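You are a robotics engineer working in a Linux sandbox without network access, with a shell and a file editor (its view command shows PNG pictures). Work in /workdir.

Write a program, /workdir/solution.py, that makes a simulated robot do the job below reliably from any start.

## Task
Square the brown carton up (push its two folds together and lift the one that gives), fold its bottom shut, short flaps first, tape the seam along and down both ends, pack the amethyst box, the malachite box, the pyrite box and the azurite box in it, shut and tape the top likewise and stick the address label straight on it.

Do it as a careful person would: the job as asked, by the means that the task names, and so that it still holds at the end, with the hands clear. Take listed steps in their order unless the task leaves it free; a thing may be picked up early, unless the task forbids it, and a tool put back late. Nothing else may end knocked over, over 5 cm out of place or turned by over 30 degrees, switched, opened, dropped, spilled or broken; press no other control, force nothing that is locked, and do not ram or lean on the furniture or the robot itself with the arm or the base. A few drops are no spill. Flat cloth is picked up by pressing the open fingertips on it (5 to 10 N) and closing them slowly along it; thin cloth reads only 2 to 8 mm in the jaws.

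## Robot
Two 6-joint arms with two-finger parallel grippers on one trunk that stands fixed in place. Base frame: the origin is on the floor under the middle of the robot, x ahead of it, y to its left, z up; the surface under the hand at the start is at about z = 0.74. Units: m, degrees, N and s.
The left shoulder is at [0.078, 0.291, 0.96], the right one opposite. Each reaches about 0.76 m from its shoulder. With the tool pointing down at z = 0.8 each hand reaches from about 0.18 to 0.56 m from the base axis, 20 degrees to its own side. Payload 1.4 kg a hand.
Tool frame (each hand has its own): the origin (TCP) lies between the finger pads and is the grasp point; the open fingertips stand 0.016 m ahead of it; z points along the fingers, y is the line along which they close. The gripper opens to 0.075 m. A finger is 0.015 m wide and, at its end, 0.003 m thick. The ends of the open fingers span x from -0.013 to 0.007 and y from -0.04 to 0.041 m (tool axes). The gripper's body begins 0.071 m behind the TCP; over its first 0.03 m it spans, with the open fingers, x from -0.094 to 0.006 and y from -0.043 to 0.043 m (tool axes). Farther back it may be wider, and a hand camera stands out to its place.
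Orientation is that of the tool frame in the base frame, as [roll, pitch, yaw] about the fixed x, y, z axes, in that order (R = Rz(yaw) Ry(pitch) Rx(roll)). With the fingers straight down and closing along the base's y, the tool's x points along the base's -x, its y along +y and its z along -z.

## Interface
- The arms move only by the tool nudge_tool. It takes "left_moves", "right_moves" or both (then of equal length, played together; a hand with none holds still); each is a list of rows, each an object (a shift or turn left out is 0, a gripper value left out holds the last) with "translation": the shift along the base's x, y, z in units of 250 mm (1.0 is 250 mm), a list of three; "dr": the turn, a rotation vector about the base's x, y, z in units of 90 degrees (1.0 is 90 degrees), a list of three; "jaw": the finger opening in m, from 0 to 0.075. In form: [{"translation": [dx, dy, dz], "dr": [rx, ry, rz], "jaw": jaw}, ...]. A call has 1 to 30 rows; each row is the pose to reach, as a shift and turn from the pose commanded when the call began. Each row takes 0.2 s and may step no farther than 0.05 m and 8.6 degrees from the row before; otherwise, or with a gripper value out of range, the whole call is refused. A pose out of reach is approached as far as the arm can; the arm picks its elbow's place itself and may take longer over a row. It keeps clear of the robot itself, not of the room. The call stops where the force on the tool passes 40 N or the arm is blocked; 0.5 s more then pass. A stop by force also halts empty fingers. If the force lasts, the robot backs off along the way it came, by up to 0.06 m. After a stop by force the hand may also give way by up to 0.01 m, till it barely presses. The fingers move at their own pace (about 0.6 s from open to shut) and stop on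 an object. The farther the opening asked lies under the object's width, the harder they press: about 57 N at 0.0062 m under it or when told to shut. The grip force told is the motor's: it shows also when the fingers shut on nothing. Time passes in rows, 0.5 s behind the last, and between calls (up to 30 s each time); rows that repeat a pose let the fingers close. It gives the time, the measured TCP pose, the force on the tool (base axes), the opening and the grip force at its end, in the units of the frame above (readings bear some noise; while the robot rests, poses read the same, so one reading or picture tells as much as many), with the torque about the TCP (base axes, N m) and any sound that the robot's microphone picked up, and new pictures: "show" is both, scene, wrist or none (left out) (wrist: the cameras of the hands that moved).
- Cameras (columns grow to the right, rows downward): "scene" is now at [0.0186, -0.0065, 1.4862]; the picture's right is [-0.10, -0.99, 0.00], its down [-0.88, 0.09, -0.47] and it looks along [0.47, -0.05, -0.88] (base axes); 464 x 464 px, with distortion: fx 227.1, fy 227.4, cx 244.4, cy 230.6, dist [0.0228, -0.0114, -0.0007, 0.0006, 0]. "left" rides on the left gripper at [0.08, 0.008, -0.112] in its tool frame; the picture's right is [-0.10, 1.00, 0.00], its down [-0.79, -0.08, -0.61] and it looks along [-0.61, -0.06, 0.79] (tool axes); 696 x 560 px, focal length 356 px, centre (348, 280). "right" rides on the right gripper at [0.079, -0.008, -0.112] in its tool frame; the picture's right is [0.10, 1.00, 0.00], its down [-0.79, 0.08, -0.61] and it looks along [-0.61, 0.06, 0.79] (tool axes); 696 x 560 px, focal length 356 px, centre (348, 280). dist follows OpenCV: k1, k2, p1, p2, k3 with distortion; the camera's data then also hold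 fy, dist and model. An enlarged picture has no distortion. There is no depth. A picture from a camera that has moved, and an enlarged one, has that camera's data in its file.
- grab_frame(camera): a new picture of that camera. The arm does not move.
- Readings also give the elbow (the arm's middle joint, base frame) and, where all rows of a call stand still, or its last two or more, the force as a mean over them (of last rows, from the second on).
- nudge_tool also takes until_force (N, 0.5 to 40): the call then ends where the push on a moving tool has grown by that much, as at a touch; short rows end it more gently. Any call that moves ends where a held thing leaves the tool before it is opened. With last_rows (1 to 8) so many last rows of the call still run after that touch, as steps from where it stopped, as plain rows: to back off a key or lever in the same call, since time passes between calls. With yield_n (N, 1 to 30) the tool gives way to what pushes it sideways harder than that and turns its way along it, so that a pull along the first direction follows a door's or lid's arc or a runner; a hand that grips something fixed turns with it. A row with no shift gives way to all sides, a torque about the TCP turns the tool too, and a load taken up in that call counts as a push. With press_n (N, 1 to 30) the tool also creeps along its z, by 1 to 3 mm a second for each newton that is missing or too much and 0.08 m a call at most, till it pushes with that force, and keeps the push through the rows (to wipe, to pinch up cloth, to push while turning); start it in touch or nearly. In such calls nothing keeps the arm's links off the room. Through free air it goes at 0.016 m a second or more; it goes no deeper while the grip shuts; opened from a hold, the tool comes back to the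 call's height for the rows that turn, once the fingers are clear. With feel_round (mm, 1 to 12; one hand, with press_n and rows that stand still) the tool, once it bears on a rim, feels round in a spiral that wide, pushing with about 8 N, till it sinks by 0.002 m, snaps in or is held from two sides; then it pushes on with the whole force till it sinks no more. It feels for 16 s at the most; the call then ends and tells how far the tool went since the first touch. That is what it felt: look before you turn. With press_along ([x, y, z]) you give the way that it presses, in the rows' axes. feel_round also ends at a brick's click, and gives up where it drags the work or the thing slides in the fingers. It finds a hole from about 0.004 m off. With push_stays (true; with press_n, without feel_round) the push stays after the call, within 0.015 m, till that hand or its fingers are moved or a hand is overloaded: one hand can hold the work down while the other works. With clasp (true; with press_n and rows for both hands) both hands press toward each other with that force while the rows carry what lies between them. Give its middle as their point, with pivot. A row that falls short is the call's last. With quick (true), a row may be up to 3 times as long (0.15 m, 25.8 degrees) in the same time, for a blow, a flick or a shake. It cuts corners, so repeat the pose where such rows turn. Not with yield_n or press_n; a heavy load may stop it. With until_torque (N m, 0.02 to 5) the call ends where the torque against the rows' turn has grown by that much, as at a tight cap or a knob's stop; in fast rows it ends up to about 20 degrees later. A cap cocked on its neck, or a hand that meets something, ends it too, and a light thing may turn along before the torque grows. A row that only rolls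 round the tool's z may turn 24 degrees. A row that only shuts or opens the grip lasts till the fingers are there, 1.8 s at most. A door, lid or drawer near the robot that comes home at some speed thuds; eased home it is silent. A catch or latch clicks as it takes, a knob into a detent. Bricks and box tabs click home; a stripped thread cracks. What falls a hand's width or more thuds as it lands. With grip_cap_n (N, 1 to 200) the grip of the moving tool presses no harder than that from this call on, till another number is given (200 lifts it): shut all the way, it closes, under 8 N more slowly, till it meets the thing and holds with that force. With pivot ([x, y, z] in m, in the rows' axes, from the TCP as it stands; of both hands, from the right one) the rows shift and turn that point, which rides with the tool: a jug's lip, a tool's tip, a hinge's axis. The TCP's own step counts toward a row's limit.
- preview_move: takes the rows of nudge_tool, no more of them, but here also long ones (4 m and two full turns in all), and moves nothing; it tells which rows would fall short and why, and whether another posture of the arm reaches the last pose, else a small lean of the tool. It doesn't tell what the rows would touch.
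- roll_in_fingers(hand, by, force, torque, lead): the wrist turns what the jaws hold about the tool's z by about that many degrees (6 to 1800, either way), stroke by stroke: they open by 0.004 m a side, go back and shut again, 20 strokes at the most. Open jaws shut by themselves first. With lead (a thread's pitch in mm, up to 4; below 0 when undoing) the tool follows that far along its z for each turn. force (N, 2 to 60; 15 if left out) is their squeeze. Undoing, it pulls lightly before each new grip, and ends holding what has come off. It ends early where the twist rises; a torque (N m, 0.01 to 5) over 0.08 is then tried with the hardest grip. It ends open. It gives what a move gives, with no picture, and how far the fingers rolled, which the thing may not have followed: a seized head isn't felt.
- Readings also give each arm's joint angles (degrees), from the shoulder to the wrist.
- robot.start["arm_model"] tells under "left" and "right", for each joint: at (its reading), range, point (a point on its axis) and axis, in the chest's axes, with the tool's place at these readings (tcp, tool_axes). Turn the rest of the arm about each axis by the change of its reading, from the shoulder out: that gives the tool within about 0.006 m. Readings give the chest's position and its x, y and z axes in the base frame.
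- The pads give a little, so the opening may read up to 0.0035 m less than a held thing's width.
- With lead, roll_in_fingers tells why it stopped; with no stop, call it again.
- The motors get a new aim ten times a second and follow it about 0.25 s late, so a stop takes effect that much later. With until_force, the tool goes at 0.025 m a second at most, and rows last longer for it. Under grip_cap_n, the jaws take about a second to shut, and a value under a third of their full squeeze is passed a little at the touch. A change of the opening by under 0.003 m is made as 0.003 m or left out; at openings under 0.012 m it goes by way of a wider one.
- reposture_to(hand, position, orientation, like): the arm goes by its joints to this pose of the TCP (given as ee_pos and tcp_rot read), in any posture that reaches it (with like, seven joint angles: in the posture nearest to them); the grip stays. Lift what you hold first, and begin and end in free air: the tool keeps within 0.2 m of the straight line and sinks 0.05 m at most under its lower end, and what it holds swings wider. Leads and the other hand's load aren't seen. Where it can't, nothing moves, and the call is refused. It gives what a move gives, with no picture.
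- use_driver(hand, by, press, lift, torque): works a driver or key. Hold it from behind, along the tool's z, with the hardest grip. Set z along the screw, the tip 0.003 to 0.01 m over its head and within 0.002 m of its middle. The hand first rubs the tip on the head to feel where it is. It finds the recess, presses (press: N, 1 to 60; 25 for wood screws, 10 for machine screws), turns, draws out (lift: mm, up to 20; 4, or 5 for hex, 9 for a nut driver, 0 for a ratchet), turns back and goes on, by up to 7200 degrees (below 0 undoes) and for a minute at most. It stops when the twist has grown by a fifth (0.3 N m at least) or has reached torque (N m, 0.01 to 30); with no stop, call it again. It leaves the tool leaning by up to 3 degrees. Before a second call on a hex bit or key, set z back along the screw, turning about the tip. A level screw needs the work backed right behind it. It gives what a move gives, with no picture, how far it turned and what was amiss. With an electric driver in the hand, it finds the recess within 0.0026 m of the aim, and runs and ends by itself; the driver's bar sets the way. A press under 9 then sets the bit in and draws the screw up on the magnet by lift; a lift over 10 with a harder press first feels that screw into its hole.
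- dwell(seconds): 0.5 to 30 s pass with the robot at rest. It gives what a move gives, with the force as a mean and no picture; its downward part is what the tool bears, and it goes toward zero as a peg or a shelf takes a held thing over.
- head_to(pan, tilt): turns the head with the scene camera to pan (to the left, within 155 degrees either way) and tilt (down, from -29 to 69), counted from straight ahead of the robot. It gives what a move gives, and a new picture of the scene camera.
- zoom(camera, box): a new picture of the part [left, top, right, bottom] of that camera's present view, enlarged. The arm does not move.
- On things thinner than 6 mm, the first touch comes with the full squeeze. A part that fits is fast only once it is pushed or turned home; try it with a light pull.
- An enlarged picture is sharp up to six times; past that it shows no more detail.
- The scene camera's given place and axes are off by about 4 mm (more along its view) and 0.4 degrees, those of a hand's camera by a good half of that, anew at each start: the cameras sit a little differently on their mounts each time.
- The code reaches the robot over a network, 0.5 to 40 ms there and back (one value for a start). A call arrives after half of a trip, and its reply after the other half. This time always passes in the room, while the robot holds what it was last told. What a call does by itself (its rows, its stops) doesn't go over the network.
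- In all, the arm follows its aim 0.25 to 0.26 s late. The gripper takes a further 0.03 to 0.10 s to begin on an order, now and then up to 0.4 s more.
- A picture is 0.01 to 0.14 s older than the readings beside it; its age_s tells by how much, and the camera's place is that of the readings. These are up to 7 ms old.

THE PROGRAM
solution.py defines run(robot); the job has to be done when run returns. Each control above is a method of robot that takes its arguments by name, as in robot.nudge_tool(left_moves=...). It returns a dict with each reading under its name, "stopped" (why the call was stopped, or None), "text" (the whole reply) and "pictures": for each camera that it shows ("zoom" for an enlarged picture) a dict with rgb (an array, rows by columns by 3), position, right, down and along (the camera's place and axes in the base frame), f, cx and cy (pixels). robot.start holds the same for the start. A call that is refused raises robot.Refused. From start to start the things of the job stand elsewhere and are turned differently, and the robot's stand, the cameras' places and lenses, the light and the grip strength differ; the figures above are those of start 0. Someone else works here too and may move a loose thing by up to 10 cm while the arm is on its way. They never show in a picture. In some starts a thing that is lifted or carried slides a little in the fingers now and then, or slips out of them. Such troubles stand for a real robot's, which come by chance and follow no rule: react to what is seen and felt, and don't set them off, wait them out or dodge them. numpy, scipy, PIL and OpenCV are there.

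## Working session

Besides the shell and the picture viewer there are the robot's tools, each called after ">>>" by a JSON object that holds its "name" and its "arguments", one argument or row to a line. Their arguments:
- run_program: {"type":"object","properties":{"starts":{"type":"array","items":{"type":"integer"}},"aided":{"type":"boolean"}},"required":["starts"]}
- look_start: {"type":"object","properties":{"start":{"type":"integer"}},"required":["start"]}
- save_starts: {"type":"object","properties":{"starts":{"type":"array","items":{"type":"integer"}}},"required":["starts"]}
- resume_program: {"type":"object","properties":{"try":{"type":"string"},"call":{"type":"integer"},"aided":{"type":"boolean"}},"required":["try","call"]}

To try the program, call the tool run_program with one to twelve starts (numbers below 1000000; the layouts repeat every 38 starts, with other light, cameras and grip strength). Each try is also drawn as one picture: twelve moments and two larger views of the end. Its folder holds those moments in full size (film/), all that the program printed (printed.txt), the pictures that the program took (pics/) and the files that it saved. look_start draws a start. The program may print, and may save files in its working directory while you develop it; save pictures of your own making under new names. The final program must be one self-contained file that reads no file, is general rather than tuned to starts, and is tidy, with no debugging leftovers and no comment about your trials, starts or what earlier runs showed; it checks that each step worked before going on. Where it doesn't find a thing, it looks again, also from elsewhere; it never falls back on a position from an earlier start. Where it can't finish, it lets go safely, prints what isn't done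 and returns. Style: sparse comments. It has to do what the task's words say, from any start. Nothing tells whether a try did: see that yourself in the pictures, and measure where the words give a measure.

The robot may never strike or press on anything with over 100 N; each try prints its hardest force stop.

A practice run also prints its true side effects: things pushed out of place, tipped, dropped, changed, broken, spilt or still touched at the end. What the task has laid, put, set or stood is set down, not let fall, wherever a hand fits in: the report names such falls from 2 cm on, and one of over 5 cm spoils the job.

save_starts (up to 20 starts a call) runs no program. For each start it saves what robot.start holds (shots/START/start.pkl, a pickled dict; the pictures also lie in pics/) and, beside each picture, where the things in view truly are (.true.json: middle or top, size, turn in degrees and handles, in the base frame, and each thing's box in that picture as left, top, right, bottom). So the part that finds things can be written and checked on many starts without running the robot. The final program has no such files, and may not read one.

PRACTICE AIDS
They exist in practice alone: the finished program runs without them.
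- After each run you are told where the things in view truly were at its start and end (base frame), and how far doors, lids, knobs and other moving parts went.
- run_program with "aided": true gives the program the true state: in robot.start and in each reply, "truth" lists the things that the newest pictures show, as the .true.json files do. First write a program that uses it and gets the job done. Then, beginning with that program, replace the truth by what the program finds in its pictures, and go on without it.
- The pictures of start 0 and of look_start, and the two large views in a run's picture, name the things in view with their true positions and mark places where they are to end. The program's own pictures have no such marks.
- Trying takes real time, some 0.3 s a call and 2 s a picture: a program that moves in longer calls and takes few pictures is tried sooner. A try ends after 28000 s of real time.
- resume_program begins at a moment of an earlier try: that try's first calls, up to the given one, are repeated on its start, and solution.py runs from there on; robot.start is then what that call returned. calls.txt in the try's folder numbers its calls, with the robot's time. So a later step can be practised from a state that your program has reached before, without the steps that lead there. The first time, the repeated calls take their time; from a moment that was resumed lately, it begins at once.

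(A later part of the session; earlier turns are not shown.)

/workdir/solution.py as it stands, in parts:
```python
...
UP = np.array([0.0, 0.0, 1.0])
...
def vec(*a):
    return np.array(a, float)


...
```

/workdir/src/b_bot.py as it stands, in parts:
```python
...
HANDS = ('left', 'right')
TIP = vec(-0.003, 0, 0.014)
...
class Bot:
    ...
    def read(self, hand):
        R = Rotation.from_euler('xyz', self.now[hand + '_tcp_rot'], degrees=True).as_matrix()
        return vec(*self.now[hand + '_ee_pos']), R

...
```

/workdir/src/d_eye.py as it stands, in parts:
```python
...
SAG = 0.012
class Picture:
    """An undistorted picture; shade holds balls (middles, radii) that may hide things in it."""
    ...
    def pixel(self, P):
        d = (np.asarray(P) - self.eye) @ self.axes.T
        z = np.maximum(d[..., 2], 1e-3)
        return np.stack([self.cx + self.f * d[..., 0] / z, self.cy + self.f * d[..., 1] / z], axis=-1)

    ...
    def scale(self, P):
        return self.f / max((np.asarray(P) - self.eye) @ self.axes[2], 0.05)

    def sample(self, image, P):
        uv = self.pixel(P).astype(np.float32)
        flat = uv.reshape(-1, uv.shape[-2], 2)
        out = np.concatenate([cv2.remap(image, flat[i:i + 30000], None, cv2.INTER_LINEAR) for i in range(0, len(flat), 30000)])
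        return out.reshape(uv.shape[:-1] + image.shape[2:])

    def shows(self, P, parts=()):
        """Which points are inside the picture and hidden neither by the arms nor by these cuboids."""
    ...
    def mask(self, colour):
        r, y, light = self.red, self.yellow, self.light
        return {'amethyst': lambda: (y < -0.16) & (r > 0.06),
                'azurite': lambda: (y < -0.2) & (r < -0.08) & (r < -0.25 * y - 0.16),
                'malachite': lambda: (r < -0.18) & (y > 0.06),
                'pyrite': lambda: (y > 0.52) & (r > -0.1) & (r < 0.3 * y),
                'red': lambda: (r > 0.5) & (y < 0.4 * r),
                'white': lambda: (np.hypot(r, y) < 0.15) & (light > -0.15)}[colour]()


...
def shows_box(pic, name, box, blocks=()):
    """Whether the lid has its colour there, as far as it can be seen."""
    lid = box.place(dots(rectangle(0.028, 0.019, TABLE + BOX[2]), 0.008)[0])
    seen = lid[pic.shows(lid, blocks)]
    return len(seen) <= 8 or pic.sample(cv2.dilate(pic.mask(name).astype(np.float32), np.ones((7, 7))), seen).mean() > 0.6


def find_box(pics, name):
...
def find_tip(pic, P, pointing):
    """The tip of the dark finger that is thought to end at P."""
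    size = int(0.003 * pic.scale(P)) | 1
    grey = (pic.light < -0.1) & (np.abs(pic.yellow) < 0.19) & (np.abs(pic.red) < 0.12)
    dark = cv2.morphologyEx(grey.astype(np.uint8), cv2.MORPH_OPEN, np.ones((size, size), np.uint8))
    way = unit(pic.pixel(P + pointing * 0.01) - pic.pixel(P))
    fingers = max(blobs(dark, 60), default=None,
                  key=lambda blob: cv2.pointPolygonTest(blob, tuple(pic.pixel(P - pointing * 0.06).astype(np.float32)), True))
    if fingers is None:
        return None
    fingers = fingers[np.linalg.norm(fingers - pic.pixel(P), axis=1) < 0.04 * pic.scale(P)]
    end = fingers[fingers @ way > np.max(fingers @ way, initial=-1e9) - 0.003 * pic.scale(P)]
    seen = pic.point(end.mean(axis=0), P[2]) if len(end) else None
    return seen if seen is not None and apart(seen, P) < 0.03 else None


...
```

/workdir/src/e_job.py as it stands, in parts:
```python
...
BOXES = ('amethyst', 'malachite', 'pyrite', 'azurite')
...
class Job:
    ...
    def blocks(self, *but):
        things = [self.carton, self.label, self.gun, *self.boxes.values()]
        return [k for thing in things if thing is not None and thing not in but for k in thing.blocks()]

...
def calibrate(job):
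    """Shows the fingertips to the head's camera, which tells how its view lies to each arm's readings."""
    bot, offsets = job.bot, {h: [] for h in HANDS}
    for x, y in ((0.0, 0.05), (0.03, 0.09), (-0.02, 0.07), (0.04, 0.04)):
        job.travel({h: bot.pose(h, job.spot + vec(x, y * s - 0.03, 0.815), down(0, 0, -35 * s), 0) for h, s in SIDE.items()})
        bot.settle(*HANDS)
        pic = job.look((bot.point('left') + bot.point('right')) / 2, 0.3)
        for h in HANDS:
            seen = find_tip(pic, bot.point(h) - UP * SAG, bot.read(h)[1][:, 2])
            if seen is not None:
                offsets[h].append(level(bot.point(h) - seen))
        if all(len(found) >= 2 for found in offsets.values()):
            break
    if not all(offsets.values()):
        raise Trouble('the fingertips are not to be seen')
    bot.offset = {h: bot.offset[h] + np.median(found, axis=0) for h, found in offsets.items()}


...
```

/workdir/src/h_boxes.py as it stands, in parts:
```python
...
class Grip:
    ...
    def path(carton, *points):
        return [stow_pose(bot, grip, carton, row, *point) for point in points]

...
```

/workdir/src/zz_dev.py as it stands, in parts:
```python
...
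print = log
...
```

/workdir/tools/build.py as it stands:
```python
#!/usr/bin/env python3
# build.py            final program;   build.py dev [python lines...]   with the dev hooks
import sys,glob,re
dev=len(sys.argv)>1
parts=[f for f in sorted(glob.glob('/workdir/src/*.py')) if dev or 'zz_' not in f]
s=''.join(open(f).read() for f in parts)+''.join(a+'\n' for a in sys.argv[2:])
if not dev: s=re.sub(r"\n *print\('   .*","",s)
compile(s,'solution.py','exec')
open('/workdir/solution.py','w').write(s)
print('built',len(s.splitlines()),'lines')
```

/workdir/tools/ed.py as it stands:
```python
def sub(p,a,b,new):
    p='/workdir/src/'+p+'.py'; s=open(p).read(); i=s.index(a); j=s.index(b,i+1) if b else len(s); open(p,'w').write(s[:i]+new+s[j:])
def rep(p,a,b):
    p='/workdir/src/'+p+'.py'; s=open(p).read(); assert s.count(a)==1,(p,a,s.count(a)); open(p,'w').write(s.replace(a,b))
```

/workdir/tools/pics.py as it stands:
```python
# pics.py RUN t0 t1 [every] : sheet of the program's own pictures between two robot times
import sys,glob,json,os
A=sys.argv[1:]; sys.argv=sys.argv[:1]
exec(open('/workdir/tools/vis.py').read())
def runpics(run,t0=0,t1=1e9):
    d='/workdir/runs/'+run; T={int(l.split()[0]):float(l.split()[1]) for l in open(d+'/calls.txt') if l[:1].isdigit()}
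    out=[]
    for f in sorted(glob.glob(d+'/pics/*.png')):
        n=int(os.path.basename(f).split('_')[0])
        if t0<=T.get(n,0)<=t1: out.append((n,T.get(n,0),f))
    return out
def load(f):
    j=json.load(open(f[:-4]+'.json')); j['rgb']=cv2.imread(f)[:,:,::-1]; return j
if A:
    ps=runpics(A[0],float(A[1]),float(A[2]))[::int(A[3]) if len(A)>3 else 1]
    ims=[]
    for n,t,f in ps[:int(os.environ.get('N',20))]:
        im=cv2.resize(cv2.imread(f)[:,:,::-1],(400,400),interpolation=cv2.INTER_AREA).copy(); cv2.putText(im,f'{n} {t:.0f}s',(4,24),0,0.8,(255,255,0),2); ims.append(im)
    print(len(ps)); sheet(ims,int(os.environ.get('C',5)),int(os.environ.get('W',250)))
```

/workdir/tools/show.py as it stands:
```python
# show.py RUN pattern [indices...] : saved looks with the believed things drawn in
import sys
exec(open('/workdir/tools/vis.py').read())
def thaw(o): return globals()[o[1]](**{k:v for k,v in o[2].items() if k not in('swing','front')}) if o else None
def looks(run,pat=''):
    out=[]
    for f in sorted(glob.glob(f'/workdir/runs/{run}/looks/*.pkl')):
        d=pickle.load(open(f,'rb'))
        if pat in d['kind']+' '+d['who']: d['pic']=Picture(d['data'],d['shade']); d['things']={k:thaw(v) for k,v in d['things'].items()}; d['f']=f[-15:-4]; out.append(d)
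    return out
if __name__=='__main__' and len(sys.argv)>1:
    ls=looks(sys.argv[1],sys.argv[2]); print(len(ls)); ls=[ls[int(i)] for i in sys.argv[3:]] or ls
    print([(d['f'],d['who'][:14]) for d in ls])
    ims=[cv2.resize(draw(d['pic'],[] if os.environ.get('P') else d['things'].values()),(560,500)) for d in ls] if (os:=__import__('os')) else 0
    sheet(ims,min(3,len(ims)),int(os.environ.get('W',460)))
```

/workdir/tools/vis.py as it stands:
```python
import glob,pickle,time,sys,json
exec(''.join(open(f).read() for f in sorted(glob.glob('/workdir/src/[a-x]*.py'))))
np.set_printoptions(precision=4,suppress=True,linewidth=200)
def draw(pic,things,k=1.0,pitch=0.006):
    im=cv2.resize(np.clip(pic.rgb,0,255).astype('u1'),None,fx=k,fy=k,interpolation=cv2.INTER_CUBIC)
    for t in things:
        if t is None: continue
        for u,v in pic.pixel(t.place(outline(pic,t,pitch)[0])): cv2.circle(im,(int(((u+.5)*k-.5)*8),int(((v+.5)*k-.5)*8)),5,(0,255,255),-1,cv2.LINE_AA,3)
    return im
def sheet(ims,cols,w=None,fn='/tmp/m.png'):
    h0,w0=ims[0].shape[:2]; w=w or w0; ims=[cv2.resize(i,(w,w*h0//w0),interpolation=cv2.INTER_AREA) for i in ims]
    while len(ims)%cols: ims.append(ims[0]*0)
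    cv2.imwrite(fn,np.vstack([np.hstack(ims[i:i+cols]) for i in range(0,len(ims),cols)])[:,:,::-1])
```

View /tmp/m.png

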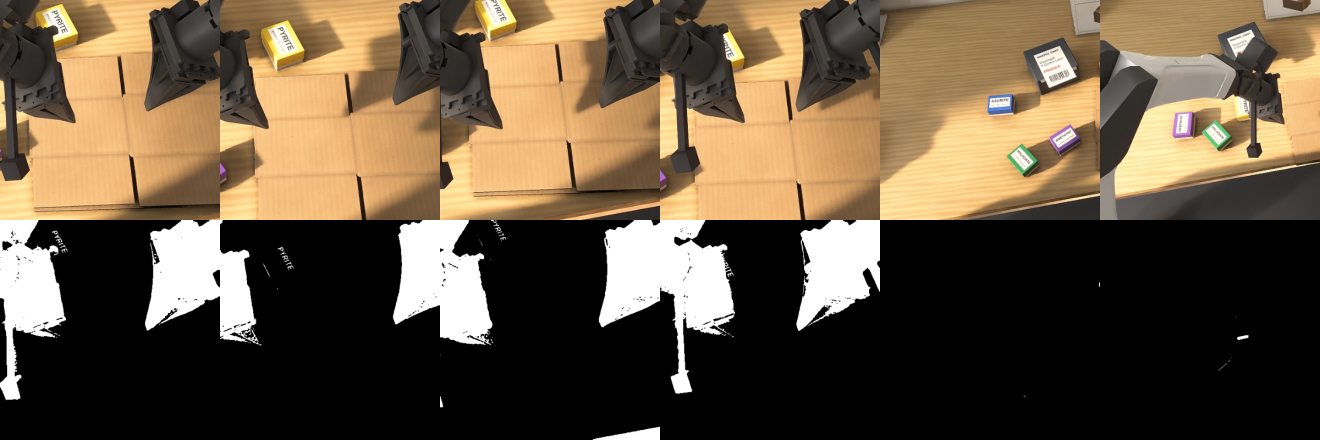

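```bash
cd /workdir; cat > /tmp/a.py <<'E'
import sys,os; sys.argv=sys.argv[:1]
exec(open('/workdir/tools/show.py').read())
L=looks('111_start143','scene')
V=[d for d in L if d['who'].startswith('views')]
ims=[]
def crop(p,P,k=0.06):
    u,v=p.pixel(P); k=int(k*p.scale(P)); f=lambda a: cv2.resize(cv2.getRectSubPix(a.astype(np.float32),(2*k,2*k),(float(u),float(v))),(200,200),interpolation=cv2.INTER_NEAREST)
    g=lambda a,lo,hi: cv2.applyColorMap(np.clip((f(a)-lo)/(hi-lo)*255,0,255).astype('u1'),cv2.COLORMAP_JET)[:,:,::-1]
    return [np.clip(f(p.rgb),0,255).astype('u1'),g(p.yellow,0,1),g(p.red,-0.2,0.4),g(p.light,-2,0.5),g(p.yellow-2*p.red,-0.3,0.7),np.dstack([f(p.mask('pyrite'))*255]*3).astype('u1')]
n=0
for d in V[::-1]:
    p=d['pic']; P=vec(0.365,0.054,0.772)
    if p.shows(P[None])[0] and n<2: n+=1; ims+=crop(p,P); print(d['f'])
exec(open('/workdir/tools/pics.py').read().split("exec(open('/workdir/tools/vis.py').read())")[1].split('if A:')[0])
for n_,t,f in runpics('110_start143',100,140):
    if 'zoom' in f:
        p=Picture(load(f)); P=vec(0.274,0.221,0.772)
        if p.shows(P[None])[0]: ims+=crop(p,P); print(f); break
cal=[d for d in L if d['who'].startswith('calibrate')]
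for d in cal[1:3]:
    now=d['now']; Rm=Rotation.from_euler('xyz',now['left_tcp_rot'],degrees=True).as_matrix(); ims+=crop(d['pic'],vec(*now['left_ee_pos'])+Rm@TIP,0.05)
sheet(ims,6,200)
E
python3 /tmp/a.py
```

```text
00646.0_204
00646.0_203
/workdir/runs/110_start143/pics/070_zoom.png
```

View /tmp/m.png

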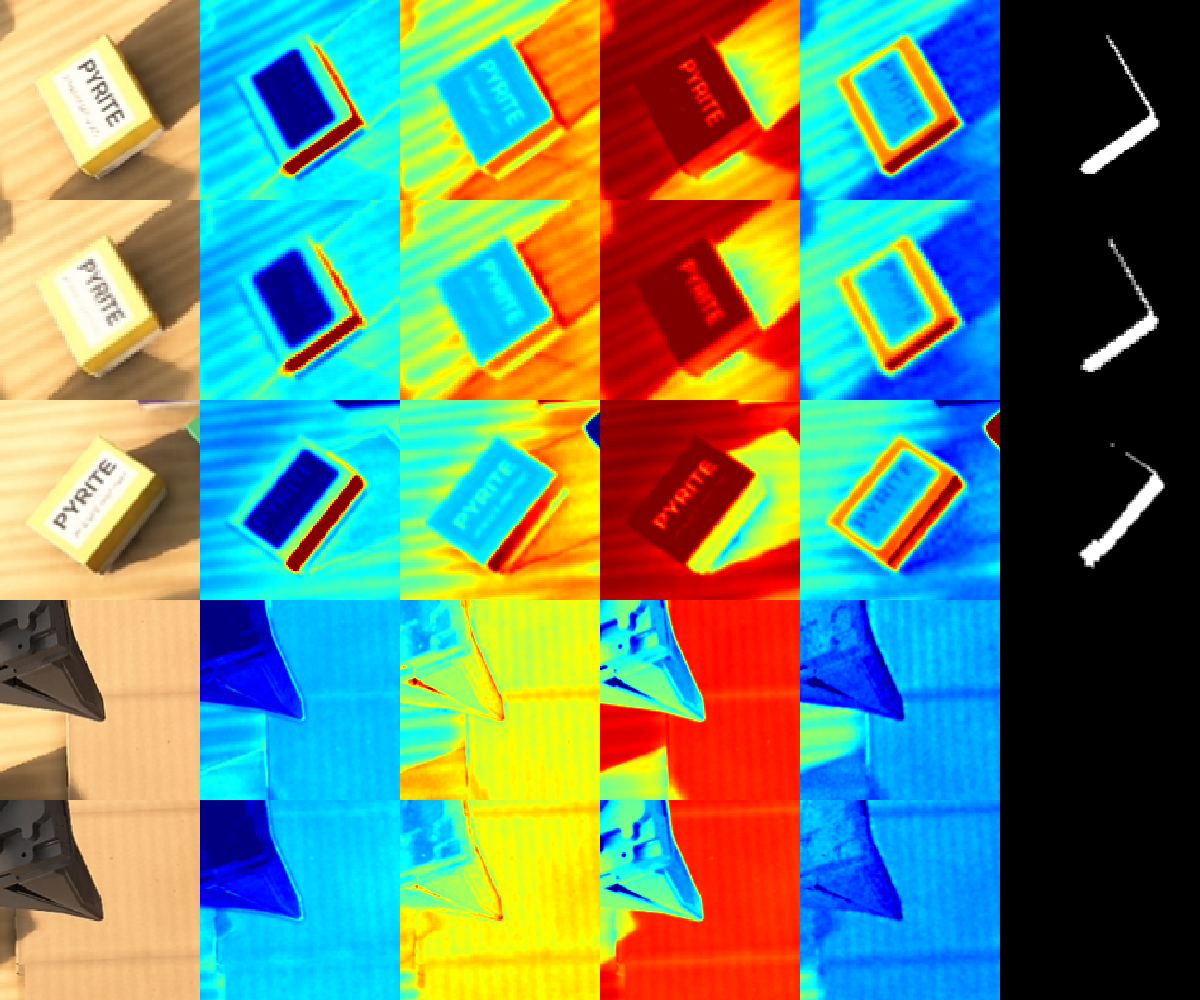

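```bash
cd /workdir; python3 - <<'E'
exec(open('tools/ed.py').read())
rep('d_eye',"""'pyrite': lambda: (y > 0.52) & (r > -0.1) & (r < 0.3 * y),""","""'pyrite': lambda: ((y > 0.52) | (y - 2 * r > 0.32) & (self.rgb[..., 0] > 240)) & (r > -0.1) & (r < 0.3 * y),""")
rep('d_eye',"""    grey = (pic.light < -0.1) & (np.abs(pic.yellow) < 0.19) & (np.abs(pic.red) < 0.12)
""","""    grey = (pic.light < -0.1) & (np.abs(pic.yellow) < 0.19) & (np.abs(pic.red) < np.where(pic.light < -0.7, 0.28, 0.12))
""")
rep('d_eye',"""    seen = lid[pic.shows(lid, blocks)]
""","""    seen = lid[pic.shows(lid, blocks) & (pic.sample(pic.rgb, lid)[:, 1] < 250)]
""")
rep('e_job',"if all(len(found) >= 2 for found in offsets.values()):","if all(len(found) >= 3 for found in offsets.values()):")
E
cat > /tmp/a.py <<'E'
import sys,os; sys.argv=sys.argv[:1]
exec(open('/workdir/tools/show.py').read())
mm=lambda v:(np.array(v)*1000).round().astype(int)
seen=set()
for r in sorted(os.listdir('runs'))[::-1]:
    if not os.path.exists(f'runs/{r}/looks') or not os.path.exists(f'runs/{r}/ck_02.pkl'): continue
    s=int(r.split('start')[1])
    if s in seen: continue
    D=[pickle.load(open(f,'rb')) for f in sorted(glob.glob(f'runs/{r}/looks/000[0-4]*.pkl'))]; C=[d for d in D if d['who'].startswith('calibrate')]
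    if not C: continue
    seen.add(s); out=[]
    for h in HANDS:
        o=[]
        for d in C[:4]:
            now=d['now']; Rm=Rotation.from_euler('xyz',now[h+'_tcp_rot'],degrees=True).as_matrix(); P=vec(*now[h+'_ee_pos'])+Rm@TIP
            t=find_tip(Picture(d['data']),P-UP*SAG,Rm[:,2]); o.append(None if t is None else (P-t)[:2])
        old=pickle.load(open(f'runs/{r}/ck_02.pkl','rb'))['bot']['offset'][h][:2]
        g=[x for x in o if x is not None]
        if len(g)<len(o) or np.ptp(g,axis=0).max()>0.005 or np.abs(np.median(g,axis=0)-old).max()>0.002: out.append((h,[x if x is None else mm(x) for x in o],mm(old)))
    if out: print(s,out)
print(len(seen))
for r in ('111_start143',):
    for d in [d for d in looks(r,'scene') if d['who'].startswith('boxes_stay')][:3]: print({n:shows_box(d['pic'],n,d['things'][n],d['things']['carton'].blocks()) for n in BOXES})
    for d in [d for d in looks(r,'scene') if d['who'].startswith('views')][-3:]: b=find_box([d['pic']],'pyrite'); print(b and mm(b.centre))
E
python3 /tmp/a.py
```

```text
143 [('left', [array([-4, -1]), array([-2, -1]), array([-1, -1]), array([0, 0])], array([-28,  -9]))]
36 [('left', [array([1, 5]), array([1, 6])], array([-2, -1]))]
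27 [('left', [array([0, 0]), array([0, 0])], array([ 0, -4]))]
16 [('left', [array([ 0, -8]), array([ 0, -5])], array([ -2, -10]))]
18 [('left', [array([ 7, -4]), array([ 7, -3])], array([ 5, -5]))]
5 [('left', [array([ 1, -2]), array([ 0, -1])], array([-3, -5]))]
55
{'amethyst': True, 'malachite': np.True_, 'pyrite': True, 'azurite': True}
{'amethyst': True, 'malachite': np.True_, 'pyrite': True, 'azurite': True}
{'amethyst': True, 'malachite': np.True_, 'pyrite': True, 'azurite': True}
[368  57   0]
None
None
```

```bash
cd /workdir && mkdir -p old/src8 && cp src/*.py old/src8/ && python3 tools/build.py dev && wc -l src/*.py solution.py && cat src/i_tape.py
```

```text
built 2670 lines
   148 src/a_kin.py
    63 src/a_shape.py
   183 src/b_bot.py
   193 src/c_things.py
   385 src/d_eye.py
   206 src/e_job.py
   444 src/f_open.py
   111 src/g_flaps.py
   236 src/h_boxes.py
   350 src/i_tape.py
   152 src/j_label.py
    86 src/z_run.py
   113 src/zz_dev.py
  2670 solution.py
  5340 total


# -------------------------------------------------------------------- tape

GUN_WEIGHT, GUN_BALANCE = UP * 4.5, vec(0.02, -0.005, -0.003)
# How a fallen gun is held so that it tips on towards its plate; then how the hand swings off it, and how far it tips to its right.
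NEXT_LIE = {'flipped': 'rising', 'roller up': 'tipping right', 'roller down': 'tipping left'}
RELEASE = {'rising': (-35, 0), 'tipping right': (-50, 0.028), 'tipping left': (50, -0.028)}
GUN_BALLS = np.array([(*(ROLL + heading(a) * 0.028), 0.028) for a in range(0, 360, 60)]
                     + [(0.105, -0.025, 0, 0.028), (0.135, -0.04, 0, 0.028), (0.14, -0.005, 0, 0.028)]
                     + [(x, -0.017, 0, 0.015) for x in (-0.14, -0.11)])


@dataclass(frozen=True, eq=False)
class GunGrip:
    """Where the right hand holds the gun, and its axes, in those of the gun; how wide that is there."""
    at: np.ndarray
    axes: np.ndarray
    width: float = 0.021

    def opening(self, play):
        return min(self.width + play, 0.075)

    def pose(self, bot, origin, G, jaw=None, push=None):
        """Without a push the table bears the gun."""
        P, R = origin + G @ self.at, G @ self.axes
        if push is None:
            return {'right': bot.pose('right', P, R, jaw, np.zeros(3))}
        torque = np.cross(G @ (ROLLER - self.at), push) + np.cross(G @ (GUN_BALANCE - self.at), GUN_WEIGHT)
        return {'right': bot.pose('right', P, R, jaw, np.zeros(3), push + GUN_WEIGHT, torque)}

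    def over(self, bot, gun, off=0.0, jaw=None, held=False):
        """So high over a gun that lies there, or holding it so high over that place."""
        return self.pose(bot, gun.at(up=off), gun.axes, jaw, np.zeros(3) if held else None)

    def leaving(self, bot, gun):
        """From a tilted gun the lower finger first swings out from under the handle."""
        if gun.lie not in RELEASE:
            return [self.over(bot, gun, 0.06)]
        swing, aside = RELEASE[gun.lie]
        axes, fallen = rot(EX, swing) @ self.axes, replace(gun, centre=gun.centre + gun.right * aside)
        return [GunGrip(level(self.at) - axes[:, 2] * back, axes).over(bot, fallen, jaw=self.opening(0.04)) for back in (0, 0.07)]

    def reach(self, bot, gun):
        return least_room(self.over(bot, gun), self.over(bot, gun, 0.05, held=True), *self.leaving(bot, gun))

    def margin(self, job, gun):
        arm = job.bot.sweep(self.over(job.bot, gun, jaw=self.opening(0.029)), *self.leaving(job.bot, gun)[1:])
        close = [TABLE_TOP] + (gun.blocks()[1:] if self.at[0] < 0 else [])
        return min(self.reach(job.bot, gun), 10, 1000 * gap(*arm, close) + 12, 500 * gap(*arm, job.blocks(job.gun)) + 6)

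    def in_hand(self, point):
        return (point - self.at) @ self.axes


def grips_for(lie, places, width, sides=(0,)):
    return [GunGrip(vec(*at), Gun(np.zeros(3), 0, lie).tilt.T @ down(0, lean, side) @ rot(UP, turn), width)
            for side in sides for at in places for turn in (0, 180) for lean in (20, 8, 32, -4, 44, -16, -28, -40)]


BY_HANDLE = {lie: grips_for(lie, [(along, -0.017, high) for along in (-0.07, -0.09)], *how) for lie, high, *how in
             (('flat', 0, 0.021, (0, 15, -15)), ('flipped', -0.008, 0.021), ('roller up', 0, 0.034), ('roller down', 0, 0.034))}
BY_ROLL = {lie: grips_for(lie, [ROLL + EY * high], 0.053, (0, 12, -12)) for lie, high in (('roller up', -0.032), ('roller down', 0.026))}
# The wrist can bring the gun to the carton only with this grip, and it takes that only on a gun that points well to the left.
WORKING = GunGrip(vec(-0.055, -0.017, 0), down(0, 12) @ rot(UP, 180))


def take_gun(job, grip):
    bot = job.bot
    job.travel(grip.over(bot, job.gun, 0.06, grip.opening(0.039)))
    bot.settle('right')
    seen, score = fit(job.look_from('right'), job.gun, 0.022, 10, 0.012 * (job.gun.lie == 'flat'))
    print('   gun', round(score, 2), mm(seen.centre - job.gun.centre), round(seen.yaw - job.gun.yaw))
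    if score < (0.4 if seen.lie == 'flat' else 0.3):
        raise Trouble('the tape gun is not where it was')
    bot.go(grip.over(bot, seen, 0.025))
    bot.settle('right')
    bot.go(grip.over(bot, seen), step=0.012)
    if abs(bot.grip('right', 0, rows=6, grip_cap_n=200) - grip.width) > 0.002 + 0.15 * grip.width:
        bot.grip('right', grip.opening(0.039))
        raise Trouble('the tape gun is not in the fingers')
    job.gun, job.gun_grip, job.gun_from = None, grip, job.gun
    bot.load['right'] = (np.column_stack([grip.in_hand(GUN_BALLS[:, :3]), GUN_BALLS[:, 3]]),)
    bot.go(grip.over(bot, seen, 0.005, held=True), grip.over(bot, seen, 0.03, held=True), step=0.015)


def carry_gun(job, origin, G):
    """Keeps it close over the table and to the right of the carton, so that it can't fall far; else it goes over all things."""
    bot, grip, radii = job.bot, job.gun_grip, GUN_BALLS[:, 3]
    goal = grip.pose(bot, origin, G, push=np.zeros(3))
    path = joint_path('right', bot.read('right'), grip.pose(bot, origin, G)['right'], 16)[:-1]

    def detour(height, aside):
        way, least = [], np.inf
        for i, (p, R) in enumerate(path):
            axes, leeway = R @ grip.axes.T, 0.035 * min(i + 1, len(path) - i)
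            middle, balls = p - bot.offset['right'] - axes @ grip.at, GUN_BALLS[:, :3] @ axes.T
            middle += UP * np.clip(height - (middle[2] + balls[:, 2] - radii).min(), -leeway, 3 * leeway)
            middle -= EY * next((d for d in np.arange(0, min(aside, leeway), 0.01)
                                 if gap(middle + balls - EY * d, radii, job.carton.blocks()) > 0.03), min(aside, leeway))
            way.append(grip.pose(bot, middle, axes, push=np.zeros(3)))
            least = min(least, gap(middle + balls, radii, job.blocks()))
        return min(least_room(*way) - 3, 1000 * min(least - 0.012, gap(*bot.sweep(*way[1:-1]), job.blocks())), 0), way
    ways = (detour(TABLE + height, aside) for height, aside in ((0.032, 0.1), (0.032, 0.04), (0.08, 0.06), (0.2, 0)))
    bot.go(*max(ways, key=lambda rated: rated[0])[1], goal, step=0.03)


def put_gun(job, there):
    bot, grip = job.bot, job.gun_grip
    carry_gun(job, there.at(up=0.03), there.axes)
    bot.go(grip.over(bot, there, 0.002, held=True), grip.over(bot, there), step=0.008)
    bot.load['right'] = ()
    job.gun, job.gun_grip = there, None
    bot.grip('right', grip.opening(0.019 if there.lie in RELEASE else 0.039))
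    bot.go(*grip.leaving(bot, there), step=0.02)


def see_gun(job):
    job.park('right')
    job.gun = job.find('tape gun', find_gun, job.gun, 0.45)


def room_round(job, gun):
    """How far a gun that lay so would keep from the other things and from the table's edge."""
    middles = gun.at(GUN_BALLS[:, :3])
    return min(gap(middles, GUN_BALLS[:, 3], job.blocks(job.gun)), gun.at(ROLL)[0] - job.table_from - 0.04, 0.58 - middles[:9, 0].max())


def drag_gun(job, shift):
    """Closed fingertips press on the roll and draw the gun along."""
    bot, blocks, force = job.bot, job.blocks() + [TABLE_TOP], unit(shift) * 7 - UP * 10
    top = job.gun.at(ROLL, 0.031)

    def at(R, P, push=None):
        return {'right': bot.pose('right', P, R, 0, force=push)}

    def merit(R):
        return min(least_room(at(R, top + UP * 0.04), at(R, top), at(R, top + shift, force), at(R, top + shift + UP * 0.04)),
                   1000 * gap(*bot.sweep(at(R, top + UP * 0.02)), blocks), 12) - 6 * R[2, 2]
    R = max((down(*a) for a in itertools.product(range(-120, 61, 30), (-20, 0, 15, 30, 45), (0, 20, -20))), key=merit)
    job.travel(at(R, top + UP * 0.04))
    bot.settle('right')
    bot.go(at(R, top), at(R, top, UP * force[2]), at(R, top, force), at(R, top + shift, force), at(R, top + shift), step=0.008)
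    bot.go(at(R, top + shift + UP * 0.04))


def handiness(job, gun):
    return max(grip.margin(job, gun) for grip in BY_HANDLE[gun.lie][:32])


def lay_anew(job, grips, lie):
    """Sets the gun down in this lie, where there is room and its handle is within reach."""
    lying = job.gun

    def merit(gun):
        fallen = Gun(gun.centre + gun.right * RELEASE[lie][1] * 2, gun.yaw) if lie in RELEASE else gun
        return (200 * min(room_round(job, gun), room_round(job, fallen), 0.04) - 10 * apart(gun.centre, lying.centre)
                - 0.01 * abs(wrap(gun.yaw - lying.yaw)) - 60 * max(0, apart(gun.at(HANDLE), (0.06, -0.3)) - 0.47))
    spots = [lying.centre] + [vec(x, y, 0) for x in (0.42, 0.47, 0.52) for y in (-0.38, -0.44, -0.5)]
    places = {gun: merit(gun) + (0 if lie in RELEASE else handiness(job, gun)) for yaw in range(0, 360, 24)
              for gun in sorted((Gun(P, lying.yaw + yaw, lie) for P in spots), key=merit)[-3:]}
    grips = sorted(((grip.margin(job, lying), grip) for grip in grips), key=lambda rated: -rated[0])[:14]
    _, grip, there = max(((min(margin, grip.margin(job, gun)) + worth, grip, gun)
                          for gun, worth in places.items() for margin, grip in grips), key=lambda plan: plan[0])
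    print('   roll', round(grip.margin(job, lying)), round(grip.margin(job, there)), mm(there.centre[:2]), round(wrap(there.yaw)), mm(grip.at), np.round(grip.axes[:, 2], 2))
    take_gun(job, grip)
    put_gun(job, there)


def right_gun(job):
    """Brings a fallen gun within reach and, a quarter turn at a time, on to its plate."""
    def merit(shift):
        moved = replace(job.gun, centre=job.gun.centre + shift)
        return min(handiness(job, moved), 1000 * room_round(job, moved))
    for _ in range(7):
        lie = job.gun.lie
        print('   lies', job.gun.lie, mm(job.gun.centre[:2]), round(job.gun.yaw), tgun(job.bot))
        if any(grip.margin(job, job.gun) > 2 for grip in BY_HANDLE[lie]):
            if lie == 'flat':
                return
            lay_anew(job, BY_HANDLE[lie], NEXT_LIE[lie])
        elif lie in BY_ROLL:
            lay_anew(job, BY_ROLL[lie], lie)
        else:
            drag_gun(job, max((heading(a) * d for a in range(0, 360, 45) for d in (0.06, 0.12)), key=merit))
        see_gun(job)
    raise Trouble('the tape gun cannot be set right')


def move_gun(job, there):
    """Where no grip serves both places, it turns the gun as far as one can and takes it anew."""
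    for _ in range(4):
        right_gun(job)
        stops = [replace(there, yaw=there.yaw + part * wrap(job.gun.yaw - there.yaw)) for part in (0, 0.3, 0.5, 0.7, 0.9)]
        grips = [(grip.margin(job, job.gun), grip) for grip in BY_HANDLE['flat']]
        for stop in stops:
            margin, grip = max(((min(margin, grip.margin(job, stop)), grip) for margin, grip in grips), key=lambda rated: rated[0])
            if margin > 2:
                break
        else:
            raise Trouble('the tape gun is out of reach')
        take_gun(job, grip)
        put_gun(job, stop)
        if stop is stops[0]:
            return
    raise Trouble('the tape gun cannot be brought round')


def gun_stand(job):
    """Where the gun lies between its uses."""
    def cost(gun):
        return (max(0, 12 - WORKING.reach(job.bot, gun)) + max(0, 12 - BY_HANDLE['flat'][0].reach(job.bot, gun)) + 0.02 * gun.yaw
                + 200 * max(0, 0.26 - distance(job.spot, gun)) + 300 * max(0, job.table_from + 0.08 - gun.centre[0])
                + 300 * max(0, 0.07 - min(distance(gun.place(part), job.carton) for part in (ROLL, ROLLER)))
                + 10 * apart(gun.centre, job.gun_home.centre))
    return min((Gun(vec(x, y, 0), yaw) for x in np.arange(0.38, 0.57, 0.03) for y in np.arange(-0.53, -0.35, 0.03)
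                for yaw in (42, 50, 60)), key=cost)


def head_down(carton, right, up):
    """The gun's middle and axes with its roller at this place in the plane of the seam."""
    G = rot(carton.ahead, 5) @ np.column_stack([-UP, carton.right, -carton.ahead])
    return carton.at(right, 0, up) - G @ ROLLER, G


def rolling(bot, carton, right, up, push=np.zeros(3), off=np.zeros(3)):
    origin, G = head_down(carton, right, up)
    return WORKING.pose(bot, origin + off, G, push=push)


def holding(bot, carton, up, jaw, force, ahead=0.0):
    """The left hand with a finger on each long flap."""
    return {'left': bot.pose('left', carton.at(-0.01, ahead, up), down(carton.yaw - 90, 40), jaw, vec(-0.003, 0, 0.015), force)}


def press_flaps(job):
    """The open fingers have to come down outside both flaps; where a strip has not taken, they try a little to one side."""
    bot, ahead = job.bot, (-0.004, -0.01, 0.003)[job.strips_lost % 3]
    job.see_carton()
    job.travel(holding(bot, job.carton, 0.08, 0.075, np.zeros(3), ahead))
    bot.settle('left')
    bot.go(*[holding(bot, job.carton, up, jaw, -UP * force, np.interp(up, (0.012, 0.04), (0, ahead))) for up, jaw, force in
             ((0.04, 0.075, 0), (0.034, 0.062, 6), (0.024, 0.048, 11), (0.012, 0.038, 13), (0.002, 0.036, 17))], step=0.008, hold=1)
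    job.see_carton(flaps=SHUT)


def find_bias(job, pic, end, seen):
    """What the roller is off its reading: a light touch on the seam tells its height, and the picture the rest."""
    bot, heights = job.bot, []
    for up in np.arange(0.05, -0.03, -0.007):
        bot.go(rolling(bot, job.carton, 0.05, up, off=end - seen))
        heights.append(bot.point('right', WORKING.in_hand(ROLLER))[2])
        if len(heights) > 3 and heights[-3] - heights[-1] < 0.004:
            bot.go(rolling(bot, job.carton, 0.055, up + 0.04, off=end - seen))
            print('   touch', mm(np.array(heights) - job.carton.hinge))
            return end - pic.point(pic.pixel(seen), end[2] - heights[-1] + job.carton.hinge + CARD + ROLLER_RADIUS)
    raise Trouble('the roller does not meet the carton')


def stroke(job):
    """Rolls out to the right end, then up its wall, along the seam past the middle and back."""
    bot = job.bot
    wall, top = LENGTH / 2 + 0.0025 + ROLLER_RADIUS, CARD + ROLLER_RADIUS
    carry_gun(job, *head_down(job.carton, 0.2, TABLE + 0.055 - job.carton.hinge))
    press_flaps(job)
    carton, lag = job.carton, np.zeros(3)
    bot.go(rolling(bot, carton, 0.17, -0.03))
    end = bot.point('right', WORKING.in_hand(ROLLER + UP * 0.025))
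    pic = job.look(end, 0.2)
    seen = find_roller(pic, end)
    if seen is None:
        raise Trouble('the roller of the tape gun is not to be seen')
    bot.go(rolling(bot, carton, 0.16, 0.055))
    bias = find_bias(job, pic, end, seen)
    print('   roller', mm(end - seen), mm(bias))

    def miss(right, up):
        return carton.at(right, 0, up) + bias - bot.point('right', WORKING.in_hand(ROLLER))

    def gun(right, up, inward=0.0, downward=0.0):
        return rolling(bot, carton, right, up, -carton.right * inward - UP * downward, bias + lag)

    def both(right, up, inward=0.0, downward=0.0):
        return {**gun(right, up, inward, downward), **holding(bot, carton, 0.002, 0.036, carton.right * inward - UP * 17)}

    def bring(right, up):
        for _ in range(3):
            bot.go(both(right, up), step=0.015)
            if np.linalg.norm(miss(right, up)) < 0.005:
                break
            lag[:] = np.clip(lag + miss(right, up), -0.03, 0.03)
        if np.linalg.norm(miss(right, up)) > 0.018:
            raise Trouble('the tape gun is held up')
        lag[:] = carton.ahead * (lag @ carton.ahead)

    def set_on(right):
        bring(right, top + 0.014)
        bot.go(both(right, top), both(right, top, 0, 7), step=0.008, hold=1)
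    set_on(0.07)
    bot.go(both(0.112, top, 0, 7), both(wall + 0.012, 0, 0, 2), step=0.006)
    bring(wall + 0.015, -0.046)
    bot.go(both(wall, -0.046), both(wall, -0.046, 6.5), step=0.008, hold=1)
    bot.go(both(wall, -0.002, 6.5), step=0.005, hold=1)
    bot.go(both(wall + 0.004, 0), both(wall, top + 0.024), step=0.01)
    set_on(0.08)
    bot.go(both(0.03, top, 1, 7.5), step=0.006)
    bot.go(holding(bot, carton, 0.004, 0.036, -UP * 8), holding(bot, carton, 0.01, 0.036, np.zeros(3)),
           holding(bot, carton, 0.04, 0.036, np.zeros(3)), step=0.015)
    job.park('left')
    # The lower the gun hangs, the sooner its strip ends.
    bot.go(gun(-0.045 - np.clip(1.2 * bias[2], -0.012, 0.015), top, 0, 7.5), step=0.006)
    bot.go(gun(0.095, top, 0, 6.5), step=0.008)
    bot.go(gun(0.095, top), gun(0.11, top + 0.025), gun(0.18, 0.02), step=0.014)


def end_is_taped(job):
    bot, carton = job.bot, job.carton
    job.travel({'right': bot.pose('right', carton.at(0.115, 0, 0.045), down(carton.yaw + 90, 25), 0.075)})
    bot.settle('right')
    close = job.look_from('right')
    job.park()
    pic = job.see_carton()
    print('   seam', np.round(seam_tint(pic, job.carton, np.arange(-0.1, 0.096, 0.015)), 2))
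    return wall_is_taped(close, job.carton) and seam_tint(pic, job.carton, np.arange(-0.01, 0.096, 0.015)).min() > 0.12


def tape_end(job):
    stand = gun_stand(job)
    if job.gun.lie != 'flat' or job.gun.differs(stand, 0.04, 20) or WORKING.reach(job.bot, job.gun) < 3:
        move_gun(job, stand)
        job.see_carton()
    straighten(job)
    job.park('left')
    take_gun(job, WORKING)
    stroke(job)
    put_gun(job, stand)
    if not end_is_taped(job):
        job.strips_lost += 1
        raise Trouble('the tape did not take')


def return_gun(job):
    def is_back(shift, turn):
        see_gun(job)
        return job.gun.lie == 'flat' and not job.gun.differs(job.gun_home, shift, turn)
    if not is_back(0.02, 10):
        # The arm gives under the load and sets it down short of its aim.
        move_gun(job, replace(job.gun_home, centre=job.gun_home.centre + EX * 0.022))
        if not is_back(0.035, 20):
            raise Trouble('the tape gun is not back in its place')
```

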